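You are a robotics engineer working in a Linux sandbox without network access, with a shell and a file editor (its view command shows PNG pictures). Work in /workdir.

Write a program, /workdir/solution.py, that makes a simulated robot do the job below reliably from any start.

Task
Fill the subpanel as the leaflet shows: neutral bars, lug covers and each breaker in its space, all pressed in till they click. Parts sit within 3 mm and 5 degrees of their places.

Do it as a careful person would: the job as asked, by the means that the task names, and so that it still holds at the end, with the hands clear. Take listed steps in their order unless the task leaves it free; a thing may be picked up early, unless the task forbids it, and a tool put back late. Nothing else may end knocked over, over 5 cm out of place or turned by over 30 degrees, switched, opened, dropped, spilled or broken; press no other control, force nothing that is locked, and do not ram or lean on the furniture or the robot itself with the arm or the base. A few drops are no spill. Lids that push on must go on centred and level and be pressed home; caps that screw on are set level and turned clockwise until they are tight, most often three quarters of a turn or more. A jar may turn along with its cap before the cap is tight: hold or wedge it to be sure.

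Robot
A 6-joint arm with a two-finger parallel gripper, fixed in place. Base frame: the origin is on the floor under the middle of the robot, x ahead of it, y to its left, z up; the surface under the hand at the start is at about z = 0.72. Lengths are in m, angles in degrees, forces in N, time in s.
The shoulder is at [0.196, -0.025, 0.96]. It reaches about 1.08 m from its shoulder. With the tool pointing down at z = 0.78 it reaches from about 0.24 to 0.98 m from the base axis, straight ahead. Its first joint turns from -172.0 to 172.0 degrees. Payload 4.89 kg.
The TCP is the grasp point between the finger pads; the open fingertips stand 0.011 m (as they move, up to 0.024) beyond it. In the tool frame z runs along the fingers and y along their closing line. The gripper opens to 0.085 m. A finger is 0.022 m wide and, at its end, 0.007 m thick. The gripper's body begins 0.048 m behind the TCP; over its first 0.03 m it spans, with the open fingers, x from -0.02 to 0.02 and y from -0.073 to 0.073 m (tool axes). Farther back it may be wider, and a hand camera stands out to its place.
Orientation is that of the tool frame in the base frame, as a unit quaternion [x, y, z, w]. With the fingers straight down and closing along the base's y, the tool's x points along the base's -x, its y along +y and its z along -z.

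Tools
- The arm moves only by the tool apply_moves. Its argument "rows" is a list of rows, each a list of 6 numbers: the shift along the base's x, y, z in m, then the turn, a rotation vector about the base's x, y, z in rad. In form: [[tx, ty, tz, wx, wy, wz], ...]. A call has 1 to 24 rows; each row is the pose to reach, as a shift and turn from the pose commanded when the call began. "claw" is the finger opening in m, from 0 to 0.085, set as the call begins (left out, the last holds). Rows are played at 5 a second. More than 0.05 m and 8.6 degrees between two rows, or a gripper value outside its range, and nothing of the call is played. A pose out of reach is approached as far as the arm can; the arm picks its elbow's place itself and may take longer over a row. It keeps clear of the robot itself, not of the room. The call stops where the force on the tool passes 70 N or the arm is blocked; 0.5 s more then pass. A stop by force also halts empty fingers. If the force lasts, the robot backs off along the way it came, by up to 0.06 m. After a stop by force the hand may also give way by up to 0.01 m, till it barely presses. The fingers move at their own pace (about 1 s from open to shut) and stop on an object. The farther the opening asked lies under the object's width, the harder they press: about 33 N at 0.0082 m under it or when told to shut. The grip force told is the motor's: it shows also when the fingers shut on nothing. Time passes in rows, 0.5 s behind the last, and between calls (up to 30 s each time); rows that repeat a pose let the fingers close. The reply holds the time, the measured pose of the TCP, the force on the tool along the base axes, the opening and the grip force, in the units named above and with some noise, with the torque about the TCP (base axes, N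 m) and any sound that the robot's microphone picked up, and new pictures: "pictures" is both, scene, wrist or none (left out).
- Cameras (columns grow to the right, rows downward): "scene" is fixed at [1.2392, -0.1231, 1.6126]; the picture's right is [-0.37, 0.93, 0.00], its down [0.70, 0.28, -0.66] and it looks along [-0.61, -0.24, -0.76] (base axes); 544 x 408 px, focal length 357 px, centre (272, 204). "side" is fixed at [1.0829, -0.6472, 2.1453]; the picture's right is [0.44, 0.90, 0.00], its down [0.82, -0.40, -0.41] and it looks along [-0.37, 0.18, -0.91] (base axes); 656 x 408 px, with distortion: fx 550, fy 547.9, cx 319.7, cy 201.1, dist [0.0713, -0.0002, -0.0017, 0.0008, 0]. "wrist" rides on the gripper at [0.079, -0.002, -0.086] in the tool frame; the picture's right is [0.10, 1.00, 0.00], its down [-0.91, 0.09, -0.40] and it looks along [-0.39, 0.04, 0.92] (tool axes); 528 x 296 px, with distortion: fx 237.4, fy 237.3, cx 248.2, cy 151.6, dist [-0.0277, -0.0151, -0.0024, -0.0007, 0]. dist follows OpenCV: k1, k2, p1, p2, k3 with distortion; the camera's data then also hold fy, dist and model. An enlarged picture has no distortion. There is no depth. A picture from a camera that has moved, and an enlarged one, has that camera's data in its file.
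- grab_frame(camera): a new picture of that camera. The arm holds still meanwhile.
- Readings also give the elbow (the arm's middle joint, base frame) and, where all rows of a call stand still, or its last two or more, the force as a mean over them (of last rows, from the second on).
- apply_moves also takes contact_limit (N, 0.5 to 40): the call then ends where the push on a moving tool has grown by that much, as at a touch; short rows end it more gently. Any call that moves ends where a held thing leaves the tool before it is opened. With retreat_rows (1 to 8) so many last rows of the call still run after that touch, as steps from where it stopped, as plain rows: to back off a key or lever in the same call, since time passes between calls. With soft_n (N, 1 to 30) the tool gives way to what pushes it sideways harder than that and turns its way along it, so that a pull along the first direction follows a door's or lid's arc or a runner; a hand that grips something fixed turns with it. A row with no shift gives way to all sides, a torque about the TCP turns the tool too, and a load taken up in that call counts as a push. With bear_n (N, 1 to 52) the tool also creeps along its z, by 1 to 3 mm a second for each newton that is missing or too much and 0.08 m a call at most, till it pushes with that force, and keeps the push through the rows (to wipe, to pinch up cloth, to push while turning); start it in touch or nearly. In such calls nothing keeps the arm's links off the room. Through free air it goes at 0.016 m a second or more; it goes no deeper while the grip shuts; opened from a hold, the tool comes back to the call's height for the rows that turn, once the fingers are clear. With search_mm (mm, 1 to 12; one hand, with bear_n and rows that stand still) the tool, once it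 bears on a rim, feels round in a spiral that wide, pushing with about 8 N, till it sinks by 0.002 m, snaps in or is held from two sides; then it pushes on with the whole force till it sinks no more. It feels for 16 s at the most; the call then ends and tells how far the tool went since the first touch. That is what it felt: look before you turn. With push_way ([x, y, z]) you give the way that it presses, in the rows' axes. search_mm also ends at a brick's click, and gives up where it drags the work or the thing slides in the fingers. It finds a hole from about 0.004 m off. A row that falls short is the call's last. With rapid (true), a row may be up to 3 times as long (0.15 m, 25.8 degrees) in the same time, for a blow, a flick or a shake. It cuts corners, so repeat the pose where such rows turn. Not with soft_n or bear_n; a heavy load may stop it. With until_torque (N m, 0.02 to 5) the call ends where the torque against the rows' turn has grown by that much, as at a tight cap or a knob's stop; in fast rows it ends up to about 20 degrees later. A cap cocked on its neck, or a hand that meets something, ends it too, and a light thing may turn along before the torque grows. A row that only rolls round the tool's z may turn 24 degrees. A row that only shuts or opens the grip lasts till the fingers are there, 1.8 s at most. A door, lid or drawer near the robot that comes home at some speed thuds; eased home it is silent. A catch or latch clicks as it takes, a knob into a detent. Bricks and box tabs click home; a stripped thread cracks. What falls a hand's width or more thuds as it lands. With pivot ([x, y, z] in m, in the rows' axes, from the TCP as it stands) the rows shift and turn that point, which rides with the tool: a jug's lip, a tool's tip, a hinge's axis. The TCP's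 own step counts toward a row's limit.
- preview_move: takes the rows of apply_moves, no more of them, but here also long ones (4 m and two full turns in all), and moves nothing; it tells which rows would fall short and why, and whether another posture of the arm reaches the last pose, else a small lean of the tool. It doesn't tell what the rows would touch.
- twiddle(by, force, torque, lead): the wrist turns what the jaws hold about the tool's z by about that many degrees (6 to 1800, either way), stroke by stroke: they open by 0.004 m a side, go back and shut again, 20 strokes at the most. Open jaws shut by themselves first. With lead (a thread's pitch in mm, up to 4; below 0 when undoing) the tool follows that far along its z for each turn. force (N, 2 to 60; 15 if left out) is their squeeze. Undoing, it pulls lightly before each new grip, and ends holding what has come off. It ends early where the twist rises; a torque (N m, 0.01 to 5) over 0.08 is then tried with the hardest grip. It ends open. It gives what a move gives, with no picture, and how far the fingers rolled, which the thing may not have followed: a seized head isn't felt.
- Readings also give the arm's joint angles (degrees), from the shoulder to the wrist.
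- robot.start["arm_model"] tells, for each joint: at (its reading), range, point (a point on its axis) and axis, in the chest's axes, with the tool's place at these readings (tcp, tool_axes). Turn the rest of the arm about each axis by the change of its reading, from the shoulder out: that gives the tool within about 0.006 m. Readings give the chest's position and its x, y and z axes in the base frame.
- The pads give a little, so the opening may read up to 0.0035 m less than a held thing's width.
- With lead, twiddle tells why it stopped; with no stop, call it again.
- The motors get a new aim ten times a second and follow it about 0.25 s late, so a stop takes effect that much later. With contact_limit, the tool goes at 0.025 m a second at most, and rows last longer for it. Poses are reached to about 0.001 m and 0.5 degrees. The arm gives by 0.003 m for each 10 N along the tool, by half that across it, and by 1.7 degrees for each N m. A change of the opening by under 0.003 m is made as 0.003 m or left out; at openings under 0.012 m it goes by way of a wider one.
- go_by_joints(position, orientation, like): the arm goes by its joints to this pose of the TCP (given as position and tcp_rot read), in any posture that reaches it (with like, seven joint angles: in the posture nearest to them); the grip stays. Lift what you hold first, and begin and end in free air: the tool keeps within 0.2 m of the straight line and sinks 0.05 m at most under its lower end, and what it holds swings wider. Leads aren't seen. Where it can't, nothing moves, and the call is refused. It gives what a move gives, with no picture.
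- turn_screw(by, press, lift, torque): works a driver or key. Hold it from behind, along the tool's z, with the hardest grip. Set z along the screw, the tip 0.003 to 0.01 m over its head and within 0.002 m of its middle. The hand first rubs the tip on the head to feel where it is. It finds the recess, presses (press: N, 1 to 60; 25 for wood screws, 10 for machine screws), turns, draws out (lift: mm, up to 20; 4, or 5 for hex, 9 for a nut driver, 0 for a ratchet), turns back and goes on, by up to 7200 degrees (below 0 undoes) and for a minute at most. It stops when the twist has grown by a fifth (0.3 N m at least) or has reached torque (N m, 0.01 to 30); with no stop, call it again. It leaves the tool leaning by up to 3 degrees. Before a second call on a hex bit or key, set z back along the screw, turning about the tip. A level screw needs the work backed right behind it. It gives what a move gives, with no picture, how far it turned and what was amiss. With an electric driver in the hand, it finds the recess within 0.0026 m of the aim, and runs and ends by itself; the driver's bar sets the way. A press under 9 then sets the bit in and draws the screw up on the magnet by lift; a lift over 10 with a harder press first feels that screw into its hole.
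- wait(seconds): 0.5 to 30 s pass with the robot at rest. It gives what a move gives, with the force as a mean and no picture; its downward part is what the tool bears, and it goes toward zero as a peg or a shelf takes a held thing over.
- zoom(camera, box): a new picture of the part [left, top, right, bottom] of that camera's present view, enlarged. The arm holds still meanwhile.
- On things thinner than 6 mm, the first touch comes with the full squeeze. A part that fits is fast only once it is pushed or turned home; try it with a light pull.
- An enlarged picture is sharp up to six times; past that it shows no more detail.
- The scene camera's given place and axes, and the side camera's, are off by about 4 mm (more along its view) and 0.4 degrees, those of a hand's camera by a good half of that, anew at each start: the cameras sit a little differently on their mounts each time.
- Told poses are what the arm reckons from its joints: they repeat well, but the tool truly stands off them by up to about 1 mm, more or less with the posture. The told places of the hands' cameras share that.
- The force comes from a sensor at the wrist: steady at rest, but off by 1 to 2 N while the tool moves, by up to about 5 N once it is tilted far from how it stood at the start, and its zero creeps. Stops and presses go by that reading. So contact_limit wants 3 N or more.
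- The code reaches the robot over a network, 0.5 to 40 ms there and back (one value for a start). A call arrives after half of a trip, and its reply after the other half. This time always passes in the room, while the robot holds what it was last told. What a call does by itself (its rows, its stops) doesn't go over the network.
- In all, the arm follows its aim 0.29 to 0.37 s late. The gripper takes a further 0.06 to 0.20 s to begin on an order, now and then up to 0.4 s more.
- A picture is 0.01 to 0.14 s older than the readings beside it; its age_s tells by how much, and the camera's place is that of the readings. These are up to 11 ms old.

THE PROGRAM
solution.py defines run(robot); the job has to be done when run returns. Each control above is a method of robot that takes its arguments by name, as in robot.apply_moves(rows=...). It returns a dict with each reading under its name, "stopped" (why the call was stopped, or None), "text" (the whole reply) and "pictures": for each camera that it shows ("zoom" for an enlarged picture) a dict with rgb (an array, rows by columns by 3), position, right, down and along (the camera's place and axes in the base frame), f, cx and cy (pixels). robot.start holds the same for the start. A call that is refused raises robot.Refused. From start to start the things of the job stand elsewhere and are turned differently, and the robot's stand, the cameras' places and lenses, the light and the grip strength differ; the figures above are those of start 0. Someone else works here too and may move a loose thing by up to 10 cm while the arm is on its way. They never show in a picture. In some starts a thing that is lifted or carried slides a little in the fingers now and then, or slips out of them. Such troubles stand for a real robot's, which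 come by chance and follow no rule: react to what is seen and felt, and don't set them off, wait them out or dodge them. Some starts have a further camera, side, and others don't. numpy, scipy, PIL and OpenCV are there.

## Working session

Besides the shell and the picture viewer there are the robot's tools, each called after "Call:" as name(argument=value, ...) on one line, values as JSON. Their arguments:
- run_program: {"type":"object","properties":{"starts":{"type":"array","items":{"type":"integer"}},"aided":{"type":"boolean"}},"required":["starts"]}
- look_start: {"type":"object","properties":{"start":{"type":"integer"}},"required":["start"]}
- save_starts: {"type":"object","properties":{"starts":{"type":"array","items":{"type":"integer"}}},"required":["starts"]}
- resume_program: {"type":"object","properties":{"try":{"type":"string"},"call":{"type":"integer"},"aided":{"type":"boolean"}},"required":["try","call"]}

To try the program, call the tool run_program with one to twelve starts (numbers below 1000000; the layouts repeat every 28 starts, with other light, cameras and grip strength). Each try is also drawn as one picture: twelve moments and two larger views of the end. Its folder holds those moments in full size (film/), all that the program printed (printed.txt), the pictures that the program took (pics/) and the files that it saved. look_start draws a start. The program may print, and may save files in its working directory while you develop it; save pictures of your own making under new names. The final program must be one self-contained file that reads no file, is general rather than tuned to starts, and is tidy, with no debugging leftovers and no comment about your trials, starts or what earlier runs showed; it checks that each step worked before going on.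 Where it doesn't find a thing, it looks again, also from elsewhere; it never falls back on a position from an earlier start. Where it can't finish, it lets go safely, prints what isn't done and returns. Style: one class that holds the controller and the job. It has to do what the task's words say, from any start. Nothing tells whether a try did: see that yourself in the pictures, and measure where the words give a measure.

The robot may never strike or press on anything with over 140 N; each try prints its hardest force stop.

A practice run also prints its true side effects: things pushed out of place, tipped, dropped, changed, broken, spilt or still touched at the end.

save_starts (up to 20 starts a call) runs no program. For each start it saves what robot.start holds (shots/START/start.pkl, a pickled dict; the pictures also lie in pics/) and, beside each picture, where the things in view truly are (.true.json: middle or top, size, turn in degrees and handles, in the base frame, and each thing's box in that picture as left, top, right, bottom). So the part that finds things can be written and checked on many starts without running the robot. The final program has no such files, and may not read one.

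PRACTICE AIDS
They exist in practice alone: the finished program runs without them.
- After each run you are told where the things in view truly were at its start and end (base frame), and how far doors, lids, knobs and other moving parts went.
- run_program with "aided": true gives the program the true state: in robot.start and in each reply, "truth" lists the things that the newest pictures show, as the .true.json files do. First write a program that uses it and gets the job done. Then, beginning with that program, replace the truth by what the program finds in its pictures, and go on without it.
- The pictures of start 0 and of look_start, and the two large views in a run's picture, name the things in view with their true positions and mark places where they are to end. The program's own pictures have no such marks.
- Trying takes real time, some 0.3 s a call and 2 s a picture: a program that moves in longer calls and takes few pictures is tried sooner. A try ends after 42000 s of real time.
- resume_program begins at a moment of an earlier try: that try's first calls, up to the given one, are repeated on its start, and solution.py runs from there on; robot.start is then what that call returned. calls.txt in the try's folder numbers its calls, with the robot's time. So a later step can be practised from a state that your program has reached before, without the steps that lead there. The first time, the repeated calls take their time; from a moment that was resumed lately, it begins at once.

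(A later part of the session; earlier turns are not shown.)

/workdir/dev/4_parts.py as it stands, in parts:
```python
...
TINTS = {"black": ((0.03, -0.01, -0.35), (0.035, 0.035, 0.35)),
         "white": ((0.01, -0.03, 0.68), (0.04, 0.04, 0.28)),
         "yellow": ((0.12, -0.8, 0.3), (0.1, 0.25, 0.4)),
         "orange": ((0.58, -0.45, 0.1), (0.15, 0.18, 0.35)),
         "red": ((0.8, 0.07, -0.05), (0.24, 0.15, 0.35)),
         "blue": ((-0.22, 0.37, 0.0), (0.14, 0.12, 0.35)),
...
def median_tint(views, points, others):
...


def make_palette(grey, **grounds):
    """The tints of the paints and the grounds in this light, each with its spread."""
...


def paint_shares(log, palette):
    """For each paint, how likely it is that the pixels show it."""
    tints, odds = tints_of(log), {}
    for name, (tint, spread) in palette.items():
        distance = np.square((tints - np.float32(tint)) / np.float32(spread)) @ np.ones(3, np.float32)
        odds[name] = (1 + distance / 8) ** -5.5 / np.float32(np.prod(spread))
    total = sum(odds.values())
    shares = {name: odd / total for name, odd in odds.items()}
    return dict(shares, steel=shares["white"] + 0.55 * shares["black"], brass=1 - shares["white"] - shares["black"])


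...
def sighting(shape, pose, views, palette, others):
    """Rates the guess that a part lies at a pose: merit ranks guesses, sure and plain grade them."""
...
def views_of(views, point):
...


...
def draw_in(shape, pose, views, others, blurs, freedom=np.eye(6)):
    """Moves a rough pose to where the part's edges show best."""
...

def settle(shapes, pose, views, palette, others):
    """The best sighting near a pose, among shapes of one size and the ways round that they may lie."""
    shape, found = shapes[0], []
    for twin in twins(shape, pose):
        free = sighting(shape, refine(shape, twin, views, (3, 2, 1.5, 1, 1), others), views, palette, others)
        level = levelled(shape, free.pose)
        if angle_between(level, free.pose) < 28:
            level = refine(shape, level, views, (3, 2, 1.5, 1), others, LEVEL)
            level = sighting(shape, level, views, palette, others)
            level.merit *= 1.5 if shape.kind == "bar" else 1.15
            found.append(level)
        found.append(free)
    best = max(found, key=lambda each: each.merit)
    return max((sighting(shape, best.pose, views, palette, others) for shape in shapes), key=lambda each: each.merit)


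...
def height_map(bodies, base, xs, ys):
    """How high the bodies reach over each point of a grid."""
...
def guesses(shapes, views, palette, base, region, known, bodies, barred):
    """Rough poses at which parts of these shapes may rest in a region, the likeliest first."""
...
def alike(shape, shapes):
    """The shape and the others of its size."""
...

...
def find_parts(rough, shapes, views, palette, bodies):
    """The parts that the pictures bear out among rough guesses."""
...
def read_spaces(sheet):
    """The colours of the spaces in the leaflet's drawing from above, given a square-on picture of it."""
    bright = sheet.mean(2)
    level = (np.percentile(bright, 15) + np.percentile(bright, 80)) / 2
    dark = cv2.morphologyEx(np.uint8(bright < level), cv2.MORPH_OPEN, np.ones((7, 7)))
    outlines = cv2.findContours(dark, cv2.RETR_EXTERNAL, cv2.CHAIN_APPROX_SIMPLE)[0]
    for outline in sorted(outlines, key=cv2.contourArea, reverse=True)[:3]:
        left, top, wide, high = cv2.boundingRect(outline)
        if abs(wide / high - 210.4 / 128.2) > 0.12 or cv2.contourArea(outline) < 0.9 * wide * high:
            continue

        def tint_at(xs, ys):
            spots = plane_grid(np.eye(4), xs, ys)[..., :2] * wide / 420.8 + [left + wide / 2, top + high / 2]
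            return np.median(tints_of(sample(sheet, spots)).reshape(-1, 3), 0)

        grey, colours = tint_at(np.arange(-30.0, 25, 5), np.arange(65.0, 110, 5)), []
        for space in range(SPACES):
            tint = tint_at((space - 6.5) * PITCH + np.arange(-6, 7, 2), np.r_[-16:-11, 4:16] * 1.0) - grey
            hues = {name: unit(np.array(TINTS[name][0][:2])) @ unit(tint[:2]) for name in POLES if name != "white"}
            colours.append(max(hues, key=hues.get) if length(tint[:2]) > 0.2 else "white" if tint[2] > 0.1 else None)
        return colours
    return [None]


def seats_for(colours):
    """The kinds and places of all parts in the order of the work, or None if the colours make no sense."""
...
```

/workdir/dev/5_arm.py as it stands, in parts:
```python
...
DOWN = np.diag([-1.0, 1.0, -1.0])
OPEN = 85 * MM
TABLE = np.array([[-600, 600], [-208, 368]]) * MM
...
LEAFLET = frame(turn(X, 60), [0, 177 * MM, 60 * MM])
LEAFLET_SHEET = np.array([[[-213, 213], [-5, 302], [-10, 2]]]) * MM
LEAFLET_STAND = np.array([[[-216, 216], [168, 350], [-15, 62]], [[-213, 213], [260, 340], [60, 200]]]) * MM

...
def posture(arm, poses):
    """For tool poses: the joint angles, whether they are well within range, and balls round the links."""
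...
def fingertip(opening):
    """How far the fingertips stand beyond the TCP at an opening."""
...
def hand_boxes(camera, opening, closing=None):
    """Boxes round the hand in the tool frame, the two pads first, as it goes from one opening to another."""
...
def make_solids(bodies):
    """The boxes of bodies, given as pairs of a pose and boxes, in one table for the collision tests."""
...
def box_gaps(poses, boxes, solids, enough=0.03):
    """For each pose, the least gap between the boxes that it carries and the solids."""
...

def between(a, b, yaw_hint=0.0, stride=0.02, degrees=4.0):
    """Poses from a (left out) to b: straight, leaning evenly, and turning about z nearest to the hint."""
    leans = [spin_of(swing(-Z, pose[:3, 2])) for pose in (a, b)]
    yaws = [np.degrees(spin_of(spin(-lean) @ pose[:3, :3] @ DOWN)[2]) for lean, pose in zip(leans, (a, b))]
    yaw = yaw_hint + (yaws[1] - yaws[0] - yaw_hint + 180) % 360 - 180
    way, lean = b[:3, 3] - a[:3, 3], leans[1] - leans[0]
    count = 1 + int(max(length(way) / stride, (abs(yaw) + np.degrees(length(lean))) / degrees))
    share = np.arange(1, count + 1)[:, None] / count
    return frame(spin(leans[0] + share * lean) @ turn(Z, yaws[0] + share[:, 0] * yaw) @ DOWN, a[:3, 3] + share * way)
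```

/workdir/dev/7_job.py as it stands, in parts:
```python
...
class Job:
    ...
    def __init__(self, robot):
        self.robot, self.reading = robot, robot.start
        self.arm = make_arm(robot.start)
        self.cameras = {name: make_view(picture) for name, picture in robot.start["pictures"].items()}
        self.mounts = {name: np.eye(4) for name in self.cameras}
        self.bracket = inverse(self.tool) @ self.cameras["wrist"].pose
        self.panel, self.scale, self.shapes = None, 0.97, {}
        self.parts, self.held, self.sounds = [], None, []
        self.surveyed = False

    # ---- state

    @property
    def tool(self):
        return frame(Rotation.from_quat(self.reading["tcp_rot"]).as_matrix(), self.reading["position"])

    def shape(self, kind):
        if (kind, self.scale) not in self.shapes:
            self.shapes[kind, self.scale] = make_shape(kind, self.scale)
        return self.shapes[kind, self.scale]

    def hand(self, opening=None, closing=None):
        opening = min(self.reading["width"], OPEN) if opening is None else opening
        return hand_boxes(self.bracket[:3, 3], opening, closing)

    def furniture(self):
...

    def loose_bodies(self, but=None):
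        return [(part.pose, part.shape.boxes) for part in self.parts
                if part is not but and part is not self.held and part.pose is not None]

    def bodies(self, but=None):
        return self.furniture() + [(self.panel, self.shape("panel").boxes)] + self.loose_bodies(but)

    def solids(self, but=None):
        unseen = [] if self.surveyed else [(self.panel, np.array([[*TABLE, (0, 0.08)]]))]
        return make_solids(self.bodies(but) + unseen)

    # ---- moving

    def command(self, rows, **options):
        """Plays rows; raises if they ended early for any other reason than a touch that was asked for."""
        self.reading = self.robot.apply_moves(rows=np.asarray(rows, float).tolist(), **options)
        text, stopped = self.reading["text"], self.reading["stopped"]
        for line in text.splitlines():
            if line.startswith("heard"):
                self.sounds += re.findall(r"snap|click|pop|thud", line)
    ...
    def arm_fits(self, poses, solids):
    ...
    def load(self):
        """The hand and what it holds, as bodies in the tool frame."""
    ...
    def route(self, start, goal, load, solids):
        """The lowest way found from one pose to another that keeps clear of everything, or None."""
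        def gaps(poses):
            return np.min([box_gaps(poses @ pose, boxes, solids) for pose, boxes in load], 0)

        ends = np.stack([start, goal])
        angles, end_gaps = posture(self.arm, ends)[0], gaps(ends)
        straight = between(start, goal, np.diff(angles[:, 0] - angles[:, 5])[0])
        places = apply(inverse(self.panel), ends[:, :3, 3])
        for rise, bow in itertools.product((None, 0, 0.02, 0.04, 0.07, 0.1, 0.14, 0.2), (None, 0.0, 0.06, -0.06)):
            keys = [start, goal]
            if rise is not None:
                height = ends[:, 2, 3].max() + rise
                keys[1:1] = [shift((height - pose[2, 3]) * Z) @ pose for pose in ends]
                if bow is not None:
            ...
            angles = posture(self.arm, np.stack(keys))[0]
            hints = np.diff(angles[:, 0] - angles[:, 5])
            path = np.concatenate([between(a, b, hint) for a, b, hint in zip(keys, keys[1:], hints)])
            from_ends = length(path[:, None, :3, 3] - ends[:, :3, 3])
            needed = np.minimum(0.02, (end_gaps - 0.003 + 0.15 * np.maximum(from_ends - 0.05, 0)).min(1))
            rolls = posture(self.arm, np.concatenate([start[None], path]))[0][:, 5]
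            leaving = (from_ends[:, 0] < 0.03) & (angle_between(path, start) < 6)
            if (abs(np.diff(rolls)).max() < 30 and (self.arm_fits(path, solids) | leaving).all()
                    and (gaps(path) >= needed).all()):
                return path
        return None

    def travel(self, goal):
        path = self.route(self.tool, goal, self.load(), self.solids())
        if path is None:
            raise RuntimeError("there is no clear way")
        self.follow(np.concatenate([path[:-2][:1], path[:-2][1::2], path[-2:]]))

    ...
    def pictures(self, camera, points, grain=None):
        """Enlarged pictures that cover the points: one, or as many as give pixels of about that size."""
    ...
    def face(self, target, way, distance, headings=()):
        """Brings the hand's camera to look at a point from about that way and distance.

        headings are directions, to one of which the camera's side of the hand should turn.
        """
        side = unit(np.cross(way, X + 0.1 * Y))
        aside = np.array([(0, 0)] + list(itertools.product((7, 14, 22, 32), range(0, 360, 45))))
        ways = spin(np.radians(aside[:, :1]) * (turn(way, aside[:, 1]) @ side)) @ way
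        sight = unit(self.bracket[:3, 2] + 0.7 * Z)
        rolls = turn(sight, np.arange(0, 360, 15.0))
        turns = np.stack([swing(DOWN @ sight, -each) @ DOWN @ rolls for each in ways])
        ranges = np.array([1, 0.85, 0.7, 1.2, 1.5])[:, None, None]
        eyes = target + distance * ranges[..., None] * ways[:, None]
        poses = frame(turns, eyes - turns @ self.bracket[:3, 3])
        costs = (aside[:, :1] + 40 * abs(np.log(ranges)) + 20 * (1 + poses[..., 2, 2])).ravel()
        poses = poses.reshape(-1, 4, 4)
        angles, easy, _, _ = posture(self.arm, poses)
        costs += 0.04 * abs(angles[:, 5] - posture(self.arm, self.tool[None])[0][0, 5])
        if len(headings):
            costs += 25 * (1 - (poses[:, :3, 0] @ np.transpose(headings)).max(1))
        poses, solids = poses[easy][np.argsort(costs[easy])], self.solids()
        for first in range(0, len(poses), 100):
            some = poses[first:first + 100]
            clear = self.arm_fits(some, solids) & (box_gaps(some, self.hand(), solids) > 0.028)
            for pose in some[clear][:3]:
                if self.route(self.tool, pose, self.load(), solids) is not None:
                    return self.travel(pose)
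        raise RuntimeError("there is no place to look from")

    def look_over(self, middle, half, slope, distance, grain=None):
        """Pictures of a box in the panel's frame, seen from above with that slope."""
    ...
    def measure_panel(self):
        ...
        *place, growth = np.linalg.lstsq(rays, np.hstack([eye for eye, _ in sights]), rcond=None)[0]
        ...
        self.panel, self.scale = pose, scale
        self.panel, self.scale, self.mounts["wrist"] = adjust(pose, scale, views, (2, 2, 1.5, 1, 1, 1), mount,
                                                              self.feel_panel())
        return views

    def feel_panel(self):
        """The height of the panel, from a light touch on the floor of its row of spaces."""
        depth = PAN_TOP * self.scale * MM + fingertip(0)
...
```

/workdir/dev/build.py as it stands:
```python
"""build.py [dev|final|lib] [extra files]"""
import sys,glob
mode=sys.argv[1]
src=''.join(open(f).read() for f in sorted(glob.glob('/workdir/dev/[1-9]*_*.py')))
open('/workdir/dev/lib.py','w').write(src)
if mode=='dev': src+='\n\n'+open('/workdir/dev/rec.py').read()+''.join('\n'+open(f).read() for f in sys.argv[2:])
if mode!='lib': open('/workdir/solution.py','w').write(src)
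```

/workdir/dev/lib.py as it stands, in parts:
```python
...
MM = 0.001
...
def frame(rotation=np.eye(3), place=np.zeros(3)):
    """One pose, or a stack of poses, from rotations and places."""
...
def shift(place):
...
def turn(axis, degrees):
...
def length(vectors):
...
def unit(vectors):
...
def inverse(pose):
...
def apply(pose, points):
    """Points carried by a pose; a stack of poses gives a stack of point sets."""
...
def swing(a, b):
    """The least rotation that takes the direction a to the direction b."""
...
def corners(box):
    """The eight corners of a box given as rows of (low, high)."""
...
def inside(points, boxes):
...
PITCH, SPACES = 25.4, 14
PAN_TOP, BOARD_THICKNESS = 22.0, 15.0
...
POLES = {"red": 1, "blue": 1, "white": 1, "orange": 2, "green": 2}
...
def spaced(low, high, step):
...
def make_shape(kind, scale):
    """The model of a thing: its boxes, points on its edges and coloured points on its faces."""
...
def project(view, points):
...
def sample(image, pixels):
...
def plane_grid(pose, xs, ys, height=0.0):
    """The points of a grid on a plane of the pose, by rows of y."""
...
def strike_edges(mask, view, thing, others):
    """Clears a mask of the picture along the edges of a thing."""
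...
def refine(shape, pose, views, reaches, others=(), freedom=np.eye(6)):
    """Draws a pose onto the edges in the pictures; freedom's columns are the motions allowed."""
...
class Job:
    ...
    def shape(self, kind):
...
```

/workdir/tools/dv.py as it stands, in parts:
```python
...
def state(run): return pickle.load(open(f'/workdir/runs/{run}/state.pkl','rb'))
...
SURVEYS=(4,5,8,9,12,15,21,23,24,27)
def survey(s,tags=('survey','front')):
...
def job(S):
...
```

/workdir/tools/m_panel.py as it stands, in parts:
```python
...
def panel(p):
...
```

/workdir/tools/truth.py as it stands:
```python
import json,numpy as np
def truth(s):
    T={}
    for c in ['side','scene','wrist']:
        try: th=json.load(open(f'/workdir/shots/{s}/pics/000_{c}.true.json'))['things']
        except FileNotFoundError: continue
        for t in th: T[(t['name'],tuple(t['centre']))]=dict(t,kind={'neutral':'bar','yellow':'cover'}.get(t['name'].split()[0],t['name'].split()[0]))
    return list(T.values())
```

View /workdir/view/a.png

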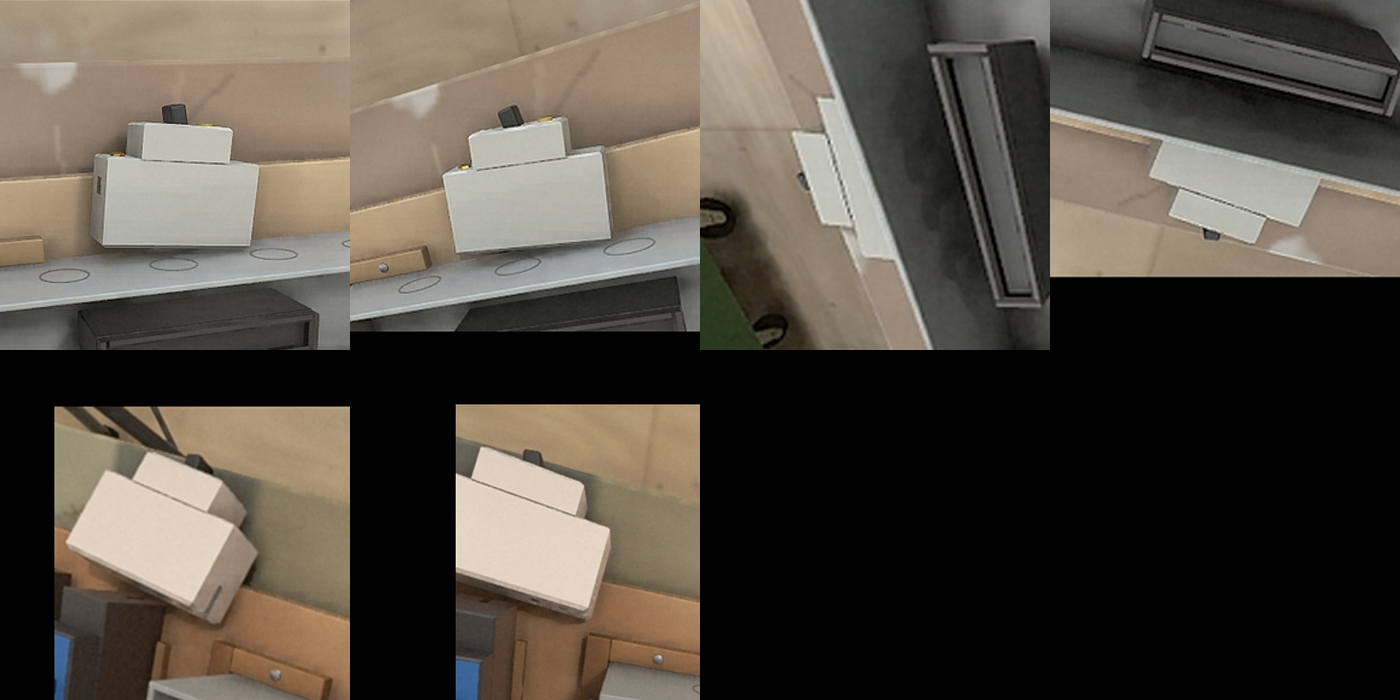

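```bash
cd /workdir
cat > dev/6_grips.py <<'E'


# ---------------------------------------------------------------- grips

UPS = np.vstack([np.eye(3), -np.eye(3)])  # the axes of a part that may point up as it rests
SQUEEZE = 1.8 * MM  # how far the pads give
CRUISE = 78 * MM  # over the board: higher than the loose parts


def turns_needed(kind):
    """For each way up, how often a part has to be set down before it can go into its seat."""
    return np.array([1, 2, 0, 1, 2, 2] if kind == "bar" else [1, 1, 0, 1, 1, 2])


def way_up(pose):
    return (UPS @ pose[2, :3]).argmax()


def lean_cost(downwardness, most=92):
    """What it costs to lean the tool, given the cosine of its lean."""
    lean = np.degrees(np.arccos(np.clip(downwardness, -1, 1)))
    return np.where(lean < most, (lean / 18) ** 2, np.inf)


def all_corners(boxes):
    return np.vstack([corners(box) for box in boxes])


def handles(shape):
    """The pairs of opposite faces that the pads can take, each as a box and the axis across it."""
    if shape.kind in POLES:
        body, head = shape.boxes[:2]
        return [(head, 1), (body, 1), (np.array([head[0], head[1], (0, head[2, 1])]), 0)]
    return [(shape.bounds, axis) for axis in ((1, 2) if shape.kind == "bar" else (0, 1))]


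def make_grips(shape, camera):
    """A table of the ways to hold a part.

    holds are tool poses in the part's frame; those of a family differ in place alone. The costs are
    those of resting the part on the table with each way up, and of pressing it into its seat.
    """
    rows, families = [], itertools.count()
    for box, axis in handles(shape):
        across, width = np.eye(3)[axis], box[axis, 1] - box[axis, 0]
        tip, hand = fingertip(width - SQUEEZE), hand_boxes(camera, width + 4 * MM, width + 3 * MM)
        hand[:2, 2, 1] = tip
        spots, face = (np.array(list(itertools.product(*(
            spaced(low, high, 1 if side == axis else max(step, (high - low) / most))
            for side, (low, high) in enumerate(box))))) for step, most in ((1.5 * MM, 7), (0.5 * MM, 40)))
        upright = np.column_stack([np.cross(across, [-Z, -Z, X][axis]), across, [-Z, -Z, X][axis]])
        for angle, roll in itertools.product(range(0, 360, 15), (0, 180)):
            rotation, family = turn(across, angle) @ upright @ turn(Z, roll), next(families)
            holds = frame(rotation, spots + (6 * MM - tip) * rotation[:, 2])
            local = apply(inverse(holds), face)
            under = (abs(local[..., 0]) < 11 * MM) & (abs(local[..., 2] - tip + 18 * MM) < 18 * MM)
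            area = under.mean(1) * np.prod(np.diff(box)) / width / MM ** 2
            lever = length(under @ face / under.sum(1)[:, None] - shape.centre) / MM
            cost = 1200 / area + 0.15 * lever
            floor = (apply(holds, all_corners(hand)) @ UPS.T).min(1) - (corners(shape.bounds) @ UPS.T).min(0)
            resting = cost[:, None] + lean_cost(-UPS @ rotation[:, 2]) + 2 * np.maximum(4 - floor / MM, 0)
            resting[(floor < 2 * MM) | (UPS @ across != 0)] = np.inf
            seating = cost + 0.2 * lever + 2 * lean_cost(-rotation[2, 2], 32)
            seating[(floor[:, 2] < 6.5 * MM) | (shape.kind in POLES)] = np.inf
            good = (area > 55) & (box_gaps(holds, hand, make_solids([(np.eye(4), shape.boxes)]), 2 * MM) > 1.4 * MM)
            rows += [(holds[i], width, family, resting[i], seating[i]) for i in np.flatnonzero(good)]
    if shape.kind in POLES:
        # The tips stand just over the shoulders, on which they press, and aside from the last neighbour.
        width, shoulder = np.ptp(shape.boxes[1, 1]), shape.boxes[1, 2, 0]
        for roll, aside in itertools.product((180, 0), (1.5, 4, 0.5)):
            hold = frame(turn(Z, roll) @ DOWN, [aside * MM, 0, shoulder + 1.5 * MM + fingertip(width - SQUEEZE)])
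            rows.append((hold, width, next(families), np.full(6, np.inf), abs(aside - 1.5) + (180 - roll) / 30))
    return Record(**dict(zip(("holds", "widths", "families", "resting", "seating"), map(np.array, zip(*rows)))))


def seat_poses(seat):
    """The ways round in which a part fits its seat."""
    return seat.pose @ frame(turn(Z, np.arange(0, 360, {"bar": 180, "cover": 90}.get(seat.shape.kind, 360))))


def resting_poses(shape, up, spots):
    """Poses of a part that rests on the spots with that way up, turned all ways."""
    rest = turn(X, 180) if UPS[up] @ Z < 0 else swing(UPS[up], Z)
    height = abs(UPS[up]) @ (shape.bounds[:, 1] - shape.centre)
    poses = frame(turn(Z, np.arange(0, 360, 20)) @ rest, spots[:, None] + height * Z) @ shift(-shape.centre)
    return poses.reshape(-1, 4, 4)
E
python3 - <<'E'
import re
p='/workdir/dev/4_parts.py'; s=open(p).read()
old=s[s.index("        grey, colours = tint_at("):s.index("    return [None]\n")]
new='''        tints = np.array([tint_at((space - 6.5) * PITCH + np.arange(-6, 7, 2), np.r_[-16:-11, 4:16] * 1.0)
                          for space in range(SPACES)]) - tint_at(np.arange(-30.0, 25, 5), np.arange(65.0, 110, 5))
        names = [name for name in POLES if name != "white"]
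        hues, known = tints[:, :2] @ [1, 1j], np.array([complex(*TINTS[name][0][:2]) for name in names])
        matches = max(((hues[:, None] * np.exp(1j * (cast - np.angle(known)))).real
                       for cast in np.radians(np.arange(-25, 26))), key=lambda match: match.max(1).sum())
        return [names[match.argmax()] if abs(hue) > 0.2 else "white" if tint[2] > 0.1 else None
                for match, hue, tint in zip(matches, hues, tints)]
'''
s=s.replace(old,new)
s=s.replace('''    return dict(shares, steel=shares["white"] + 0.55 * shares["black"], brass=1 - shares["white"] - shares["black"])''','''    return dict(shares, steel=shares["white"] + 0.55 * shares["black"], brass=1 - shares["white"] - shares["black"],
                red=shares["red"] + 0.5 * shares["orange"], orange=shares["orange"] + 0.5 * shares["red"])''')
open(p,'w').write(s)
p='/workdir/dev/5_arm.py'; s=open(p).read()
s=s.replace("LEAFLET_SHEET = np.array([[[-213, 213], [-5, 302], [-10, 2]]]) * MM","LEAFLET_SHEET = np.array([[[-226, 226], [-5, 302], [-10, 10]]]) * MM")
s=s.replace("[[[-216, 216], [168, 350], [-15, 62]], [[-213, 213], [260, 340], [60, 200]]]","[[[-224, 224], [164, 350], [-15, 62]], [[-226, 226], [260, 340], [60, 200]]]")
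open(p,'w').write(s)
E
python3 dev/build.py lib; cat > /tmp/l.py <<'E'
import sys; sys.path.insert(0,'/workdir/tools')
from dv import *
for k in ('bar','cover','red','green'):
    t=time.time(); g=make_grips(make_shape(k,.95),np.array([.08,0,-.086])); print(k,len(g.holds),len(set(g.families)),np.isfinite(g.resting).sum(0),np.isfinite(g.seating).sum(),g.resting.min(0),g.seating.min(),time.time()-t)
    i=g.seating.argmin(); print('   ',g.holds[i][:3,3]*1000,g.holds[i][:3,2],fingertip(g.widths[i]-SQUEEZE)*1000)
for s in SURVEYS:
    S,V=survey(s,('leaflet',)); v=V[0]
    print(s,''.join(c[0] for c in read_spaces(sample(v.log,project(v,plane_grid(S['panel']@LEAFLET,np.arange(.08,.22,.00025),np.arange(.012,.116,.00025)))))),end=' ')
E
python3 /tmp/l.py
```

```text
bar 2992 96 [1028   28  228 1028   28  228] 56 [7.85 7.62 4.56 7.85 7.62 4.56] 6.607677457555408 0.16941046714782715
    [ 0.    0.   31.63] [ 0.  0. -1.] 24.195712875070512
cover 4672 96 [420 420 728 420 420 728] 252 [3.48 3.48 3.62 3.48 3.48 3.62] 5.464263023164123 0.2514934539794922
    [ 0.    0.   31.88] [ 0.  0. -1.] 23.837691227941285
red 2948 128 [ 413  266 1038  413  266 1050] 6 [3.99 5.73 2.54 3.99 5.73 3.35] 0.0 0.31116366386413574
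    [ 1.5   0.   63.35] [ 0.  0. -1.] 22.329946635285385
green 2416 128 [493 299 898 493 299 874] 6 [2.48 4.29 2.54 2.48 4.29 3.41] 0.0 0.3253626823425293
    [ 1.5   0.   63.35] [ 0.  0. -1.] 22.329946635285385
4 oorrwbbrbwrbgg 5 oorrwbbrbwrbgg 8 oorrwbbrbwrbgg 9 oorrwbbrbwrbgg 12 oorrwbbrbwrbgg 15 oorrwbbrbwrbgg 21 oorrwbbrbwrbgg 23 oorrwbbrbwrbgg 24 oorrwbbrbwrbgg 27 oorrwbbrbwrbgg 
```

```bash
cd /workdir && python3 - <<'E'
p='/workdir/dev/7_job.py'; s=open(p).read()
def rep(a,b):
    global s
    assert s.count(a)==1,a
    s=s.replace(a,b)
rep('''        self.panel, self.scale, self.shapes = None, 0.97, {}
        self.parts, self.held, self.sounds = [], None, []
        self.surveyed = False
''','''        self.panel, self.scale, self.shapes, self.grips = None, 0.97, {}, {}
        self.grey, self.palette = None, None
        self.seats, self.parts, self.held, self.sounds = [], [], None, []
''')
rep(s[s.index("    def loose_bodies("):s.index("    # ---- moving")],'''    def things(self):
        """The parts that lie loose and those that are in their seats."""
        return [part for part in self.parts if part is not self.held] + [seat for seat in self.seats if seat.filled]

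    def bodies(self, but=None):
        return (self.furniture() + [(self.panel, self.shape("panel").boxes)]
                + [(thing.pose, thing.shape.boxes) for thing in self.things() if thing is not but])

    def no_go(self):
        """What the arm keeps clear of on its ways: the bodies, and the layer in which a part may have been moved."""
        return make_solids(self.bodies() + [(self.panel, np.array([[*TABLE, (0, CRUISE - 0.02)]]))])

''')
rep('''    def shape(self, kind):''','''    @property
    def force(self):
        return np.array(self.reading.get("mean force") or self.reading["force"])

    def shape(self, kind):''')
rep("self.route(self.tool, goal, self.load(), self.solids())","self.route(self.tool, goal, self.load(), self.no_go())")
rep("poses[easy][np.argsort(costs[easy])], self.solids()","poses[easy][np.argsort(costs[easy])], self.no_go()")
rep("(box_gaps(some, self.hand(), solids) > 0.028)","(load_gaps(some, self.load(), solids) > 0.028)")
rep('''        def gaps(poses):
            return np.min([box_gaps(poses @ pose, boxes, solids) for pose, boxes in load], 0)

''','')
rep("posture(self.arm, ends)[0], gaps(ends)","posture(self.arm, ends)[0], load_gaps(ends, load, solids)")
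rep("(gaps(path) >= needed)","(load_gaps(path, load, solids) >= needed)")
rep('''                                                              self.feel_panel())
        return views
''','''                                                              self.feel_panel())
        shape = self.shape("panel")
        floor = shape.skin[(shape.paints == "steel") & (shape.skin[:, 2] < 5 * MM) & (shape.normals[:, 2] > 0)]
        self.grey = median_tint(views, apply(self.panel, floor), self.bodies())
''')
open(p,'w').write(s)
p='/workdir/dev/5_arm.py'; s=open(p).read()
rep('''def between(a, b''','''def load_gaps(poses, load, solids):
    return np.min([box_gaps(poses @ pose, boxes, solids) for pose, boxes in load], 0)


def between(a, b''')
open(p,'w').write(s)
p='/workdir/dev/6_grips.py'; s=open(p).read()
rep("            resting[(floor < 2 * MM) | (UPS @ across != 0)] = np.inf","            resting[(floor < 2 * MM) | (UPS @ across != 0) | (UPS @ Z < 0)] = np.inf")
open(p,'w').write(s)
p='/workdir/dev/4_parts.py'; s=open(p).read()
rep('''def settle(shapes,''','''def refit(shape, pose, views, palette, others, freedom):
    """The best sighting at a pose or up to a finger's breadth from it."""
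    poses = (refine(shape, pose, views, (2, 1.5), others, freedom), draw_in(shape, pose, views, others, (5, 2.5), freedom))
    return max((sighting(shape, refine(shape, pose, views, (1, 0.7, 0.7), others, freedom), views, palette, others)
                for pose in poses), key=lambda each: each.support)


def settle(shapes,''')
open(p,'w').write(s)
E
cat > dev/8_job.py <<'E'

    # ---- reading the leaflet and finding the parts

    def read_leaflet(self):
        """Reads which part goes where from the leaflet's drawing of the full panel."""
        sheet, headings = self.panel @ LEAFLET, (self.panel[:3, 1], -self.panel[:3, 1])
        grid = plane_grid(sheet, np.arange(80, 220, 0.25) * MM, np.arange(12, 116, 0.25) * MM)
        for rise, distance in ((1.2, 0.24), (0.6, 0.28), (2.0, 0.2)):
            self.face(grid.mean((0, 1)), unit(sheet[:3, 2] + rise * Z), distance, headings)
            view, = self.pictures("wrist", grid.reshape(-1, 3))
            seats = seats_for(read_spaces(sample(view.log, project(view, grid))))
            if seats:
                self.seats = [Record(shape=self.shape(kind), pose=self.panel @ shift(np.array(place) * self.scale * MM),
                                     filled=False, clicked=False) for kind, place in seats]
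                self.grips = {kind: make_grips(self.shape(kind), self.bracket[:3, 3]) for kind in dict(seats)}
                return
        raise RuntimeError("the leaflet could not be read")

    def kinds(self):
        return [self.shape(kind) for kind in self.grips]

    def some_missing(self):
        return len(self.parts) < sum(not seat.filled for seat in self.seats)

    def forget(self, part):
        self.parts = [other for other in self.parts if other is not part]

    def place_of(self, thing):
        """The middle of a thing in the panel's frame."""
        return apply(inverse(self.panel) @ thing.pose, thing.shape.centre)

    def look_from(self, slopes, middle, half, distance, grain=None):
        """Pictures of a box from several sides, with the edges of the panel and its parts marked as known."""
        views = [view for slope in slopes for view in self.look_over(np.array(middle), half, slope, distance, grain)]
        fixed = [Record(shape=self.shape("panel"), pose=self.panel)] + [seat for seat in self.seats if seat.filled]
        for view, thing in itertools.product(views, fixed):
            strike_edges(view.fresh, view, thing, self.furniture()[1:])
        return views

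    def check_part(self, part, views):
        """Measures a part anew in pictures, or forgets it if they do not show it."""
        views = views_of(views, apply(part.pose, part.shape.centre))
        if views:
            found = settle(alike(part.shape, self.kinds()), part.pose, views, self.palette, self.bodies(part))
            vars(part).update(vars(found))
            if not found.sure:
                self.forget(part)

    def inspect(self, part):
        """Looks at a part closely from three sides."""
        axes = (inverse(self.panel) @ part.pose)[:3, :3]
        along = unit(axes[:2, 2 if abs(axes[2, 2]) < 0.7 else 0])
        across = along[::-1] * [-1, 1] * np.sign(along[0])
        half = length(part.shape.bounds[:, 1] - part.shape.centre) + 5 * MM
        self.check_part(part, self.look_from((0.6 * along, 0.45 * across, -0.6 * along), self.place_of(part),
                                             (half, half, 0), 0.21))

    def take_stock(self, views, region, barred):
        """Brings what is known of the loose parts in a region of the table up to date."""
        for part in self.parts:
            if part is not self.held and inside(self.place_of(part)[None, :2], np.array([region]))[0]:
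                self.check_part(part, views)
        if self.some_missing():
            bodies = self.bodies()
            rough = guesses(self.kinds(), views, self.palette, self.panel, region, self.things(), bodies, barred)
            found = find_parts(rough, self.kinds(), views, self.palette, bodies)
            self.parts = self.parts + found
            for part in found:
                if not part.plain or part.pose[2, 2] < 0.999 or part.pose[2, 3] > self.panel[2, 3] + 5 * MM:
                    self.inspect(part)

    def survey(self, barred):
        """Looks for the parts all over the table."""
        self.parts = []
        for side in (1, -1):
            slopes = (0, 0), (-0.35 * side, 0.15), (0.15 * side, 0.4)
            views = [view for y in (-0.07, 0.19)
                     for view in self.look_from(slopes, (side * 0.4, y, 0.01), (0.2, 0.15, 0), 0.38, 0.7 * MM)]
            xs = side * np.arange(0.25, 0.41, 0.02)
            grounds = dict(board=plane_grid(self.panel, xs, np.arange(-0.14, 0.15, 0.02)),
                           table=plane_grid(self.panel, 1.3 * xs, np.arange(0.2, 0.33, 0.02), -BOARD_THICKNESS * MM))
            self.palette = make_palette(self.grey, **{name: median_tint(views, grid.reshape(-1, 3), self.bodies())
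                                                      for name, grid in grounds.items()})
            self.take_stock(views, (sorted((side * 0.2, side * 0.59)), (-0.21, 0.33)), barred)
        if self.some_missing():
            views = [view for x in (-0.11, 0.11) for view in self.look_from(
                ((-0.3, -0.1), (0.3, -0.1)), (x, -0.165, 0.01), (0.15, 0.06, 0), 0.28, 0.7 * MM)]
            self.take_stock(views, ((-0.24, 0.24), (-0.21, -0.12)), barred)

    def search(self, place, half):
        """Looks anew at what lies round a place in the panel's frame."""
        views = self.look_from(((-0.35, 0), (0, 0.3), (0.35, 0), (0, -0.15)), (*place[:2], 0.01), (half, half, 0),
                               0.2 + half, 0.7 * MM)
        region = np.clip(place[:2, None] + np.array([-1, 1]) * (half - 0.02), TABLE[:, :1], TABLE[:, 1:])
        self.take_stock(views, region, [])

    def search_everywhere(self):
        self.survey([(self.panel, self.shape("panel").bounds[None])])
        for x, y in itertools.product((-0.12, 0.12, 0.34, -0.34, 0.5, -0.5), (-0.07, 0.1)):
            if self.some_missing():
                self.search(np.array([x, y]), 0.16)

    # ---- planning

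    def way_out(self, tool, shape, pose, holding=True):
        """Poses from a grip on a part up along the pads, till hand and load are clear of all parts."""
        way, heights = unit(Z - tool[2, 1] * tool[:3, 1]), apply(pose, corners(shape.bounds))[:, 2]
        lowest = min(apply(tool, all_corners(self.hand(0.04)))[:, 2].min(), heights.min() if holding else np.inf)
        rise = max(self.panel[2, 3] + CRUISE, heights.max() + 12 * MM) - lowest
        return shift(np.outer(np.linspace(0, rise / way[2], 9), way)) @ tool

    def opening_at(self, take, pose, solids, margin):
        """The opening with which the hand gets at a part at that pose and away from it, or None."""
        shape = take.part.shape
        way, own = self.way_out(pose @ take.hold, shape, pose), make_solids([(pose, shape.boxes)])
        if (box_gaps(way[:1], self.hand(take.width - SQUEEZE), solids, margin).min() < margin
                or not self.arm_fits(way[::4], solids).all()):
            return None
        lifted = box_gaps(way @ inverse(take.hold), shape.boxes, solids, 0)
        if lifted[1:].min() < lifted[0] - 1.5 * MM:
            return None
        for opening in np.minimum(take.width + np.array([20, 12, 6]) * MM, OPEN):
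            if (box_gaps(way, self.hand(opening, take.width - SQUEEZE), solids, margin).min() >= margin
                    and box_gaps(way[1:], self.hand(opening), own, MM).min() >= MM):
                return opening
        return None

    def takes(self, part, pose, costs, solids, margin):
        """The ways to take a part that lies at a pose, the cheapest first and one of each family."""
        grips, done = self.grips[part.shape.kind], set()
        tools = pose @ grips.holds
        costs = costs + lean_cost(-tools[:, 2, 2], 80)
        usable = np.flatnonzero(np.isfinite(costs) & (abs(tools[:, 2, 1]) < 0.72))
        for index in sorted(usable[self.arm_fits(tools[usable], solids)] if len(usable) else [], key=costs.item):
            if grips.families[index] not in done:
                take = Record(part=part, hold=grips.holds[index], width=grips.widths[index], resting=grips.resting[index])
                take.opening = self.opening_at(take, pose, solids, margin)
                if take.opening:
                    done.add(grips.families[index])
                    yield take

    def easiest(self, take, goals, solids, margin):
        """Those of the goals at which the part can be put down when held so, the easiest first."""
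        angles, easy, _, _ = posture(self.arm, goals @ take.hold)
        strain = np.square((angles[:, 2:] - [80, 105, 88, 0]) / [65, 75, 55, 250]).sum(1)
        return (goal for goal in goals[easy][np.argsort(strain[easy])] if self.opening_at(take, goal, solids, margin))

    def free_spots(self, part):
        """Points of the bare table with room round them, those near the part first."""
        cell, floor = 5 * MM, -BOARD_THICKNESS * self.scale * MM
        xs, ys = (np.arange(low + 0.025, high - 0.025, cell) for low, high in TABLE)
        free = height_map(self.bodies(part), self.panel, xs, ys) < floor + MM
        room = cv2.distanceTransform(np.pad(np.uint8(free), 1), cv2.DIST_L2, 5)[1:-1, 1:-1].ravel() * cell
        points, spots = plane_grid(self.panel, xs, ys, floor).reshape(-1, 3), []
        costs = np.where(room > 0.04, length(points - part.pose[:3, 3]) - 12 * np.minimum(room, 0.08), np.inf)
        while len(spots) < 8 and np.isfinite(costs).any():
            spots.append(points[costs.argmin()])
            costs[length(points - spots[-1]) < 0.06] = np.inf
        return spots

    def to_seat(self, part, seat, margin):
        """A way to take a part straight into its seat, or None."""
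        solids = make_solids(self.bodies(part))
        for take in self.takes(part, part.pose, self.grips[part.shape.kind].seating, solids, margin):
            for room in (5 * MM, MM):
                for goal in self.easiest(take, seat_poses(seat), solids, room):
                    return Record(**vars(take), goal=goal, final=True)
        return None

    def to_table(self, part, turns, margin):
        """A way to set a part down so that it needs that many more turns and can be taken for them, or None."""
        grips, needed, solids = self.grips[part.shape.kind], turns_needed(part.shape.kind), make_solids(self.bodies(part))
        ups, spots = np.flatnonzero(needed == turns), self.free_spots(part)
        for take in self.takes(part, part.pose, grips.resting[:, ups].min(1), solids, margin):
            up = ups[take.resting[ups].argmin()]
            for onward in (grips.seating, grips.resting[:, needed < turns].min(1, initial=np.inf)):
                total = onward + lean_cost(-grips.holds[:, :3, 2] @ UPS[up], 80)
                onward = np.where(total < total.min() + 4, onward, np.inf)
                for spot in spots if np.isfinite(onward).any() else ():
                    for goal in self.easiest(take, resting_poses(part.shape, up, spot), solids, 1.5 * MM):
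                        if next(self.takes(part, goal, onward, solids, 2.5 * MM), None):
                            return Record(**vars(take), goal=goal, final=False)
        return None

    def moves(self, seat):
        """The moves to try for a seat: into it, nearer to upright, to a better place, a neighbour out of the way."""
        def turns(part):
            return turns_needed(part.shape.kind)[way_up(part.pose)]

        def distance(thing, other):
            return length(self.place_of(thing) - self.place_of(other))

        margins = 2.5 * MM, MM
        strays = [part for part in self.parts
                  if inside(self.place_of(part)[None, :2], self.shape("panel").bounds[None, :2])[0]]
        fitting = sorted((part for part in self.parts if part.shape is seat.shape),
                         key=lambda part: turns(part) + distance(part, seat))
        for group in (strays, fitting):
            for margin, part in itertools.product(margins, group):
                yield part.shape is seat.shape and self.to_seat(part, seat, margin)
                yield from (self.to_table(part, fewer, margin) for fewer in range(turns(part)))
            for margin, part in itertools.product(margins, group):
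                yield from (self.to_table(part, more, margin) for more in range(turns(part), 3))
        for part in fitting:
            for other in sorted(self.parts, key=lambda other: distance(other, part))[1:]:
                if distance(other, part) < 0.13:
                    yield from (self.to_table(other, count, margin) for margin in margins for count in range(3))
E
python3 - <<'E'
p='/workdir/dev/6_grips.py'; s=open(p).read()
s=s[:s.index("def resting_poses")]+'''def resting_poses(shape, up, spot):
    """Poses of a part that rests on a spot with that way up, turned all ways."""
    middle = spot + Z * (abs(UPS[up]) @ (shape.bounds[:, 1] - shape.centre))
    return frame(turn(Z, np.arange(0, 360, 15)) @ swing(UPS[up], Z), middle) @ shift(-shape.centre)
'''
open(p,'w').write(s)
E
python3 dev/build.py lib; cat > tools/t_plan.py <<'E'
import sys; sys.path.insert(0,'/workdir/tools')
from dv import *
def setup(s):
    S=state(f'011_start{s}'); S['panel']=shift(S['scale']*MM*Z)@S['panel']; j=job(S)
    seats=seats_for([dict(o='orange',r='red',w='white',b='blue',g='green')[c] for c in 'oorrwbbrbwrbgg'])
    j.seats=[Record(shape=j.shape(k),pose=j.panel@shift(np.array(p)*j.scale*MM),filled=False,clicked=False) for k,p in seats]
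    j.grips={k:make_grips(j.shape(k),j.bracket[:3,3]) for k in dict(seats)}
    j.parts=[Record(shape=j.shape(k),pose=P) for k,P in pickle.load(open(f'/workdir/runs/011_start{s}/found.pkl','rb'))]
    j.parts=[p for p in j.parts if j.place_of(p)[2]<.045]
    return j
lean=lambda T:np.degrees(np.arccos(np.clip(-T[2,2],-1,1)))
if __name__=='__main__':
  for s in map(int,sys.argv[1:]):
    j=setup(s); t=time.time(); out=[]; at=j.panel@frame(DOWN,[.3,0,.2])
    for seat in j.seats:
        o=seat.shape.kind[:2]+':'
        for n in range(7):
            m=next(filter(None,j.moves(seat)),None)
            if m is None: o+='FAIL'; break
            p=m.part; a=p.pose@m.hold; b=m.goal@m.hold
            o+='%s%d/%d/w%d+%d'%('' if p.shape is seat.shape else '['+p.shape.kind[:2]+']',lean(a)+.5,lean(b)+.5,m.width*1000,(m.opening-m.width)*1000+.5) if not (m.final and lean(a)<1 and m.opening-m.width>.019) else '.'
            H=[(np.eye(4),j.hand(m.opening))]
            if j.route(at,j.way_out(a,p.shape,p.pose,False)[-1],H,j.no_go()) is None: o+='!A'
            j.held=p
            if j.route(j.way_out(a,p.shape,p.pose)[-1],j.way_out(b,p.shape,m.goal)[-1],[(np.eye(4),j.hand(m.width)),(inverse(m.hold),p.shape.boxes)],j.no_go()) is None: o+='!B'
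            j.held=None; p.pose=m.goal; at=j.way_out(b,p.shape,m.goal,False)[-1]
            if m.final: j.forget(p); seat.filled=True; break
            o+='@%d,%d>'%tuple(j.place_of(p)[:2]*100)
        out.append(o)
    print(s,'%.0fs'%(time.time()-t),' '.join(out),flush=True)
E
python3 tools/t_plan.py 4 5 8 9 12 > /tmp/d1.txt 2>&1 &  python3 tools/t_plan.py 15 21 23 24 27 > /tmp/d2.txt 2>&1; wait; cat /tmp/d1.txt /tmp/d2.txt
```

```text
4 12s ba:15/15/w11+6 ba:[re]0/0/w74+11@-38,24>[or]0/0/w49+20@-49,21>FAIL co:. co:FAIL or:. re:. re:. wh:. bl:. bl:0/0/w42+12 re:. bl:. wh:[bl]15/15/w24+20@-49,21>FAIL re:60/30/w74+11@-38,26>. bl:. gr:45/45/w74+11@46,24>.
5 53s ba:. ba:[co]15/15/w25+20@-37,24>FAIL co:15/15/w25+20 co:27/0/w25+20 or:. re:. re:. wh:36/30/w72+13@39,24>45/45/w72+13@48,21>. bl:. bl:. re:[bl]15/15/w72+13@-39,24>FAIL bl:. wh:FAIL re:FAIL bl:FAIL gr:.
8 4s ba:. ba:32/45/w16+6@-49,14>0/0/w11+20@-49,14>0/0/w11+20@-49,14>0/0/w11+20@-49,14>0/0/w11+20@-49,14>0/0/w11+20@-49,14>0/0/w11+20@-49,14> co:0/0/w25+6 co:. or:. re:. re:. wh:0/0/w70+14@49,1>30/60/w70+14@49,18>. bl:. bl:. re:. bl:. wh:FAIL re:0/0/w23+20@-42,23>. bl:FAIL gr:.
9 44s ba:0/90/w16+6@42,24>45/45/w11+20@47,24>. ba:FAIL co:15/15/w25+6@42,24>60/30/w25+20 co:FAIL or:FAIL re:. re:63/45/w71+13@49,20>. wh:. bl:. bl:[gr]45/45/w71+13@48,21>FAIL re:FAIL bl:FAIL wh:FAIL re:FAIL bl:FAIL gr:.
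12 2s ba:. ba:. co:15/15/w26+20 co:30/30/w26+6@42,25>60/30/w26+20 or:. re:. re:. wh:15/15/w24+12@-42,24>.!B bl:. bl:. re:5/75/w74+10@49,23>. bl:. wh:[bl]15/15/w24+20@-38,24>FAIL re:0/0/w24+20@51,0>. bl:. gr:.
15 2s ba:0/0/w11+12 ba:. co:. co:30/30/w25+20 or:. re:. re:. wh:11/30/w72+13@50,0>45/45/w72+13@50,-1>. bl:. bl:. re:. bl:. wh:[bl]15/15/w23+20@-49,20>FAIL re:FAIL bl:. gr:.
21 2s ba:. ba:. co:. co:[re]12/15/w71+14@49,26>FAIL or:. re:. re:. wh:31/60/w71+12@49,15>. bl:. bl:. re:. bl:. wh:FAIL re:30/60/w71+14@49,23>. bl:31/45/w71+6@-49,3>. gr:.
23 30s ba:[re]45/45/w71+13@48,22>15/75/w16+20@42,28>75/15/w11+20 ba:FAIL co:15/15/w25+20@50,13>60/30/w25+20 co:FAIL or:. re:. re:. wh:. bl:. bl:. re:FAIL bl:FAIL wh:FAIL re:FAIL bl:FAIL gr:.
24 5s ba:15/75/w17+20@42,25>45/45/w11+20@42,26>15/15/w11+20 ba:[co]0/0/w26+20@-49,23>[gr]0/0/w74+10@-51,14>15/75/w17+20@30,24>75/15/w11+20 co:15/15/w26+20 co:45/45/w26+20@49,23>60/30/w26+20 or:. re:. re:. wh:. bl:. bl:. re:. bl:[re]30/60/w24+20@-32,24>[wh]15/15/w24+20@-38,21>[gr]0/0/w49+20@-50,24>FAIL wh:0/0/w43+6 re:60/30/w24+20@-51,14>. bl:FAIL gr:.!B
27 2s ba:15/15/w11+12 ba:15/75/w17+20@-41,24>45/45/w11+20@-41,25>. co:15/15/w26+20 co:30/60/w26+20!A@-49,22>30/60/w26+20@-45,26>15/15/w26+20 or:. re:. re:. wh:. bl:. bl:. re:. bl:. wh:FAIL re:. bl:13/30/w73+11@-50,22>30/60/w73+11@-49,23>.!B gr:.
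```

```bash
cd /workdir && cat > /tmp/l.py <<'E'
import sys; sys.path.insert(0,'/workdir/tools')
from t_plan import *
from collections import Counter
for s in map(int,sys.argv[1:]):
    j=setup(s); print(s,'robot',apply(inverse(j.panel),j.arm.origin))
    for p in j.parts:
        if way_up(p.pose)==2: continue
        g=j.grips[p.shape.kind]; T=p.pose@g.holds; sol=make_solids(j.bodies(p))
        c=g.resting.min(1)+lean_cost(-T[:,2,2],80); u=np.flatnonzero(np.isfinite(c)&(abs(T[:,2,1])<.72))
        ang,easy,_,_=posture(j.arm,T[u]); fit=j.arm_fits(T[u],sol); C=Counter()
        for i in u[fit]:
            w=g.widths[i]; way=j.way_out(T[i],p.shape,p.pose)
            if box_gaps(way[:1],j.hand(w-SQUEEZE),sol).min()<MM: C['closed']+=1; continue
            if not j.arm_fits(way[::4],sol).all(): C['armway']+=1; continue
            l=box_gaps(way@inverse(g.holds[i]),p.shape.boxes,sol,0)
            if l[1:].min()<l[0]-.0015: C['lift']+=1; continue
            C['ok' if j.opening_at(Record(part=p,hold=g.holds[i],width=w),p.pose,sol,MM) else 'open']+=1
        V=frame(turn(Z,np.arange(0,360,30))@DOWN,apply(p.pose,p.shape.centre)+.02*Z); a,e,_,_=posture(j.arm,V)
        print('  ',p.shape.kind,way_up(p.pose),j.place_of(p)*100,len(u),easy.sum(),fit.sum(),dict(C),a[0,:3].round(),e.sum())
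E
python3 /tmp/l.py 4 5 8 9 21 23
```

```text
4 robot [-0.08  0.61  0.23]
   green 0 [27.32  4.8   2.46] 554 437 422 {'closed': 252, 'ok': 148, 'open': 22} [-19.  39.  96.] 12
   red 0 [-39.38   7.98   1.24] 624 455 203 {'ok': 158, 'closed': 25, 'open': 20} [-83.  36. 104.] 11
   bar 1 [-29.22  11.3    0.62] 530 316 141 {'ok': 33, 'closed': 108} [-77.  30. 118.] 12
   white 0 [-42.85 -13.39   1.17] 624 471 0 {} [-74.  58.  59.] 12
   cover 3 [26.49 18.54 -0.1 ] 539 392 152 {'closed': 152} [-14.  31. 117.] 12
5 robot [0.02 0.6  0.22]
   bar 4 [-28.89   9.65   0.55] 504 281 41 {'ok': 11, 'open': 3, 'closed': 27} [-85.  34. 108.] 11
   white 0 [-41.92 -15.9    1.27] 612 301 0 {} [-80.  67.  39.] 12
   white 0 [35.72 18.21  0.82] 612 325 94 {'ok': 87, 'open': 1, 'closed': 6} [-17.  29. 117.] 12
8 robot [-0.08  0.61  0.22]
   bar 1 [-43.08   2.76   0.3 ] 522 414 151 {'closed': 113, 'ok': 35, 'open': 3} [-82.  42.  92.] 11
   blue 0 [-44.89  -4.45   0.55] 615 394 0 {} [-79.  49.  76.] 12
   white 0 [-44.9  -14.9    0.38] 533 102 0 {} [-75.  62.  52.] 12
   white 0 [  8.78 -15.78   1.16] 615 159 111 {'ok': 23, 'closed': 88} [-37.  53.  68.] 11
9 robot [0.05 0.59 0.23]
   blue 0 [-42.64   9.06   1.19] 605 587 0 {} [-94.  43.  90.] 11
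   red 0 [44.87 12.18  0.48] 525 417 402 {'closed': 116, 'ok': 286} [-12.  36. 104.] 12
   white 0 [-43.84 -13.1    0.84] 605 252 0 {} [-82.  66.  42.] 11
   cover 3 [27.44 19.13 -0.12] 531 196 105 {'closed': 48, 'ok': 53, 'open': 4} [-27.  24. 131.] 11
   bar 1 [34.58 10.95  0.52] 508 188 126 {'closed': 106, 'ok': 18, 'open': 2} [-21.  32. 113.] 11
   green 0 [27.6   3.86  2.3 ] 583 487 487 {'closed': 178, 'ok': 309} [-30.  33. 107.] 11
   blue 0 [24.89 -4.53  1.08] 605 148 114 {'closed': 114} [-34.  40.  94.] 11
21 robot [-0.08  0.65  0.23]
   red 0 [35.54 18.41  0.6 ] 533 128 65 {'closed': 22, 'ok': 43} [-10.  38. 101.] 12
   white 0 [45.26 15.56  0.6 ] 615 380 208 {'closed': 24, 'ok': 165, 'open': 19} [-4. 47. 83.] 11
   blue 0 [-43.74  -1.69   0.85] 699 368 220 {'closed': 74, 'ok': 144, 'open': 2} [-80.  50.  76.] 12
   white 0 [-40.02 -14.25   1.14] 615 425 0 {} [-72.  63.  49.] 12
   cover 4 [30.06 18.21 -0.03] 505 484 108 {'closed': 108} [-15.  35. 107.] 12
23 robot [0.1  0.61 0.22]
   bar 4 [-31.95  14.14   0.55] 522 418 24 {'ok': 16, 'closed': 8} [-104.   37.  101.] 12
   blue 0 [-43.6    4.06   0.86] 679 431 0 {} [-103.   53.   68.] 12
   red 0 [34.11 15.58  1.24] 613 497 369 {'closed': 237, 'ok': 130, 'open': 2} [-37.  26. 121.] 11
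   bar 1 [27.76 11.13  0.54] 522 159 74 {'closed': 65, 'ok': 9} [-45.  28. 119.] 12
   cover 0 [38.36 17.47 -0.1 ] 531 161 98 {'closed': 98} [-32.  28. 121.] 11
```

```bash
cd /workdir && cat > /tmp/l.py <<'E'
import sys; sys.path.insert(0,'/workdir/tools')
from dv import *
import glob
for f in sorted(glob.glob('/workdir/runs/00[3-6]*/log.pkl')):
    L=pickle.load(open(f,'rb')); print(f,len(L),type(L[0]))
    for i,e in enumerate(L):
        r=[x for x in (e if isinstance(e,(tuple,list)) else [e]) if isinstance(x,dict) and 'text' in x]
        if r and r[0].get('stopped') and 'asked' not in r[0]['stopped']: print('  ',i,r[0]['stopped'][:150],r[0].get('joint angles'),r[0].get('elbow'),r[0].get('force'))
    del L
E
python3 /tmp/l.py; grep -h -i -B1 -A1 "block" runs/00[3-9]*/printed.txt runs/00[7-9]*/log.txt | cut -c1-250 | head -30
```

```text
/workdir/runs/004_start0/log.pkl 26 <class 'dict'>
/workdir/runs/005_start0/log.pkl 111 <class 'dict'>
/workdir/runs/006_start0/log.pkl 13 <class 'dict'>
STOP stopped in row 7: the arm was blocked (upper arm on something outside); the commanded pose is now the measured one
[-70.3, 64.6, 0.0, 9.7, 63.2, 97.1, -30.5] [ 0.4323 -0.7299  0.9941] 0
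--
[-74.4, 41.3, 0.0, 61.1, 102.8, 90.2, 25.8] [ 0.3943 -0.7012  0.954 ] 28
STOP stopped in row 23: the arm was blocked (upper arm on something outside); the commanded pose is now the measured one
[-85.3, 64.5, 0.0, 16.6, 64.6, 72.6, -134.6] [ 0.3318 -0.7812  0.9541] 28
```

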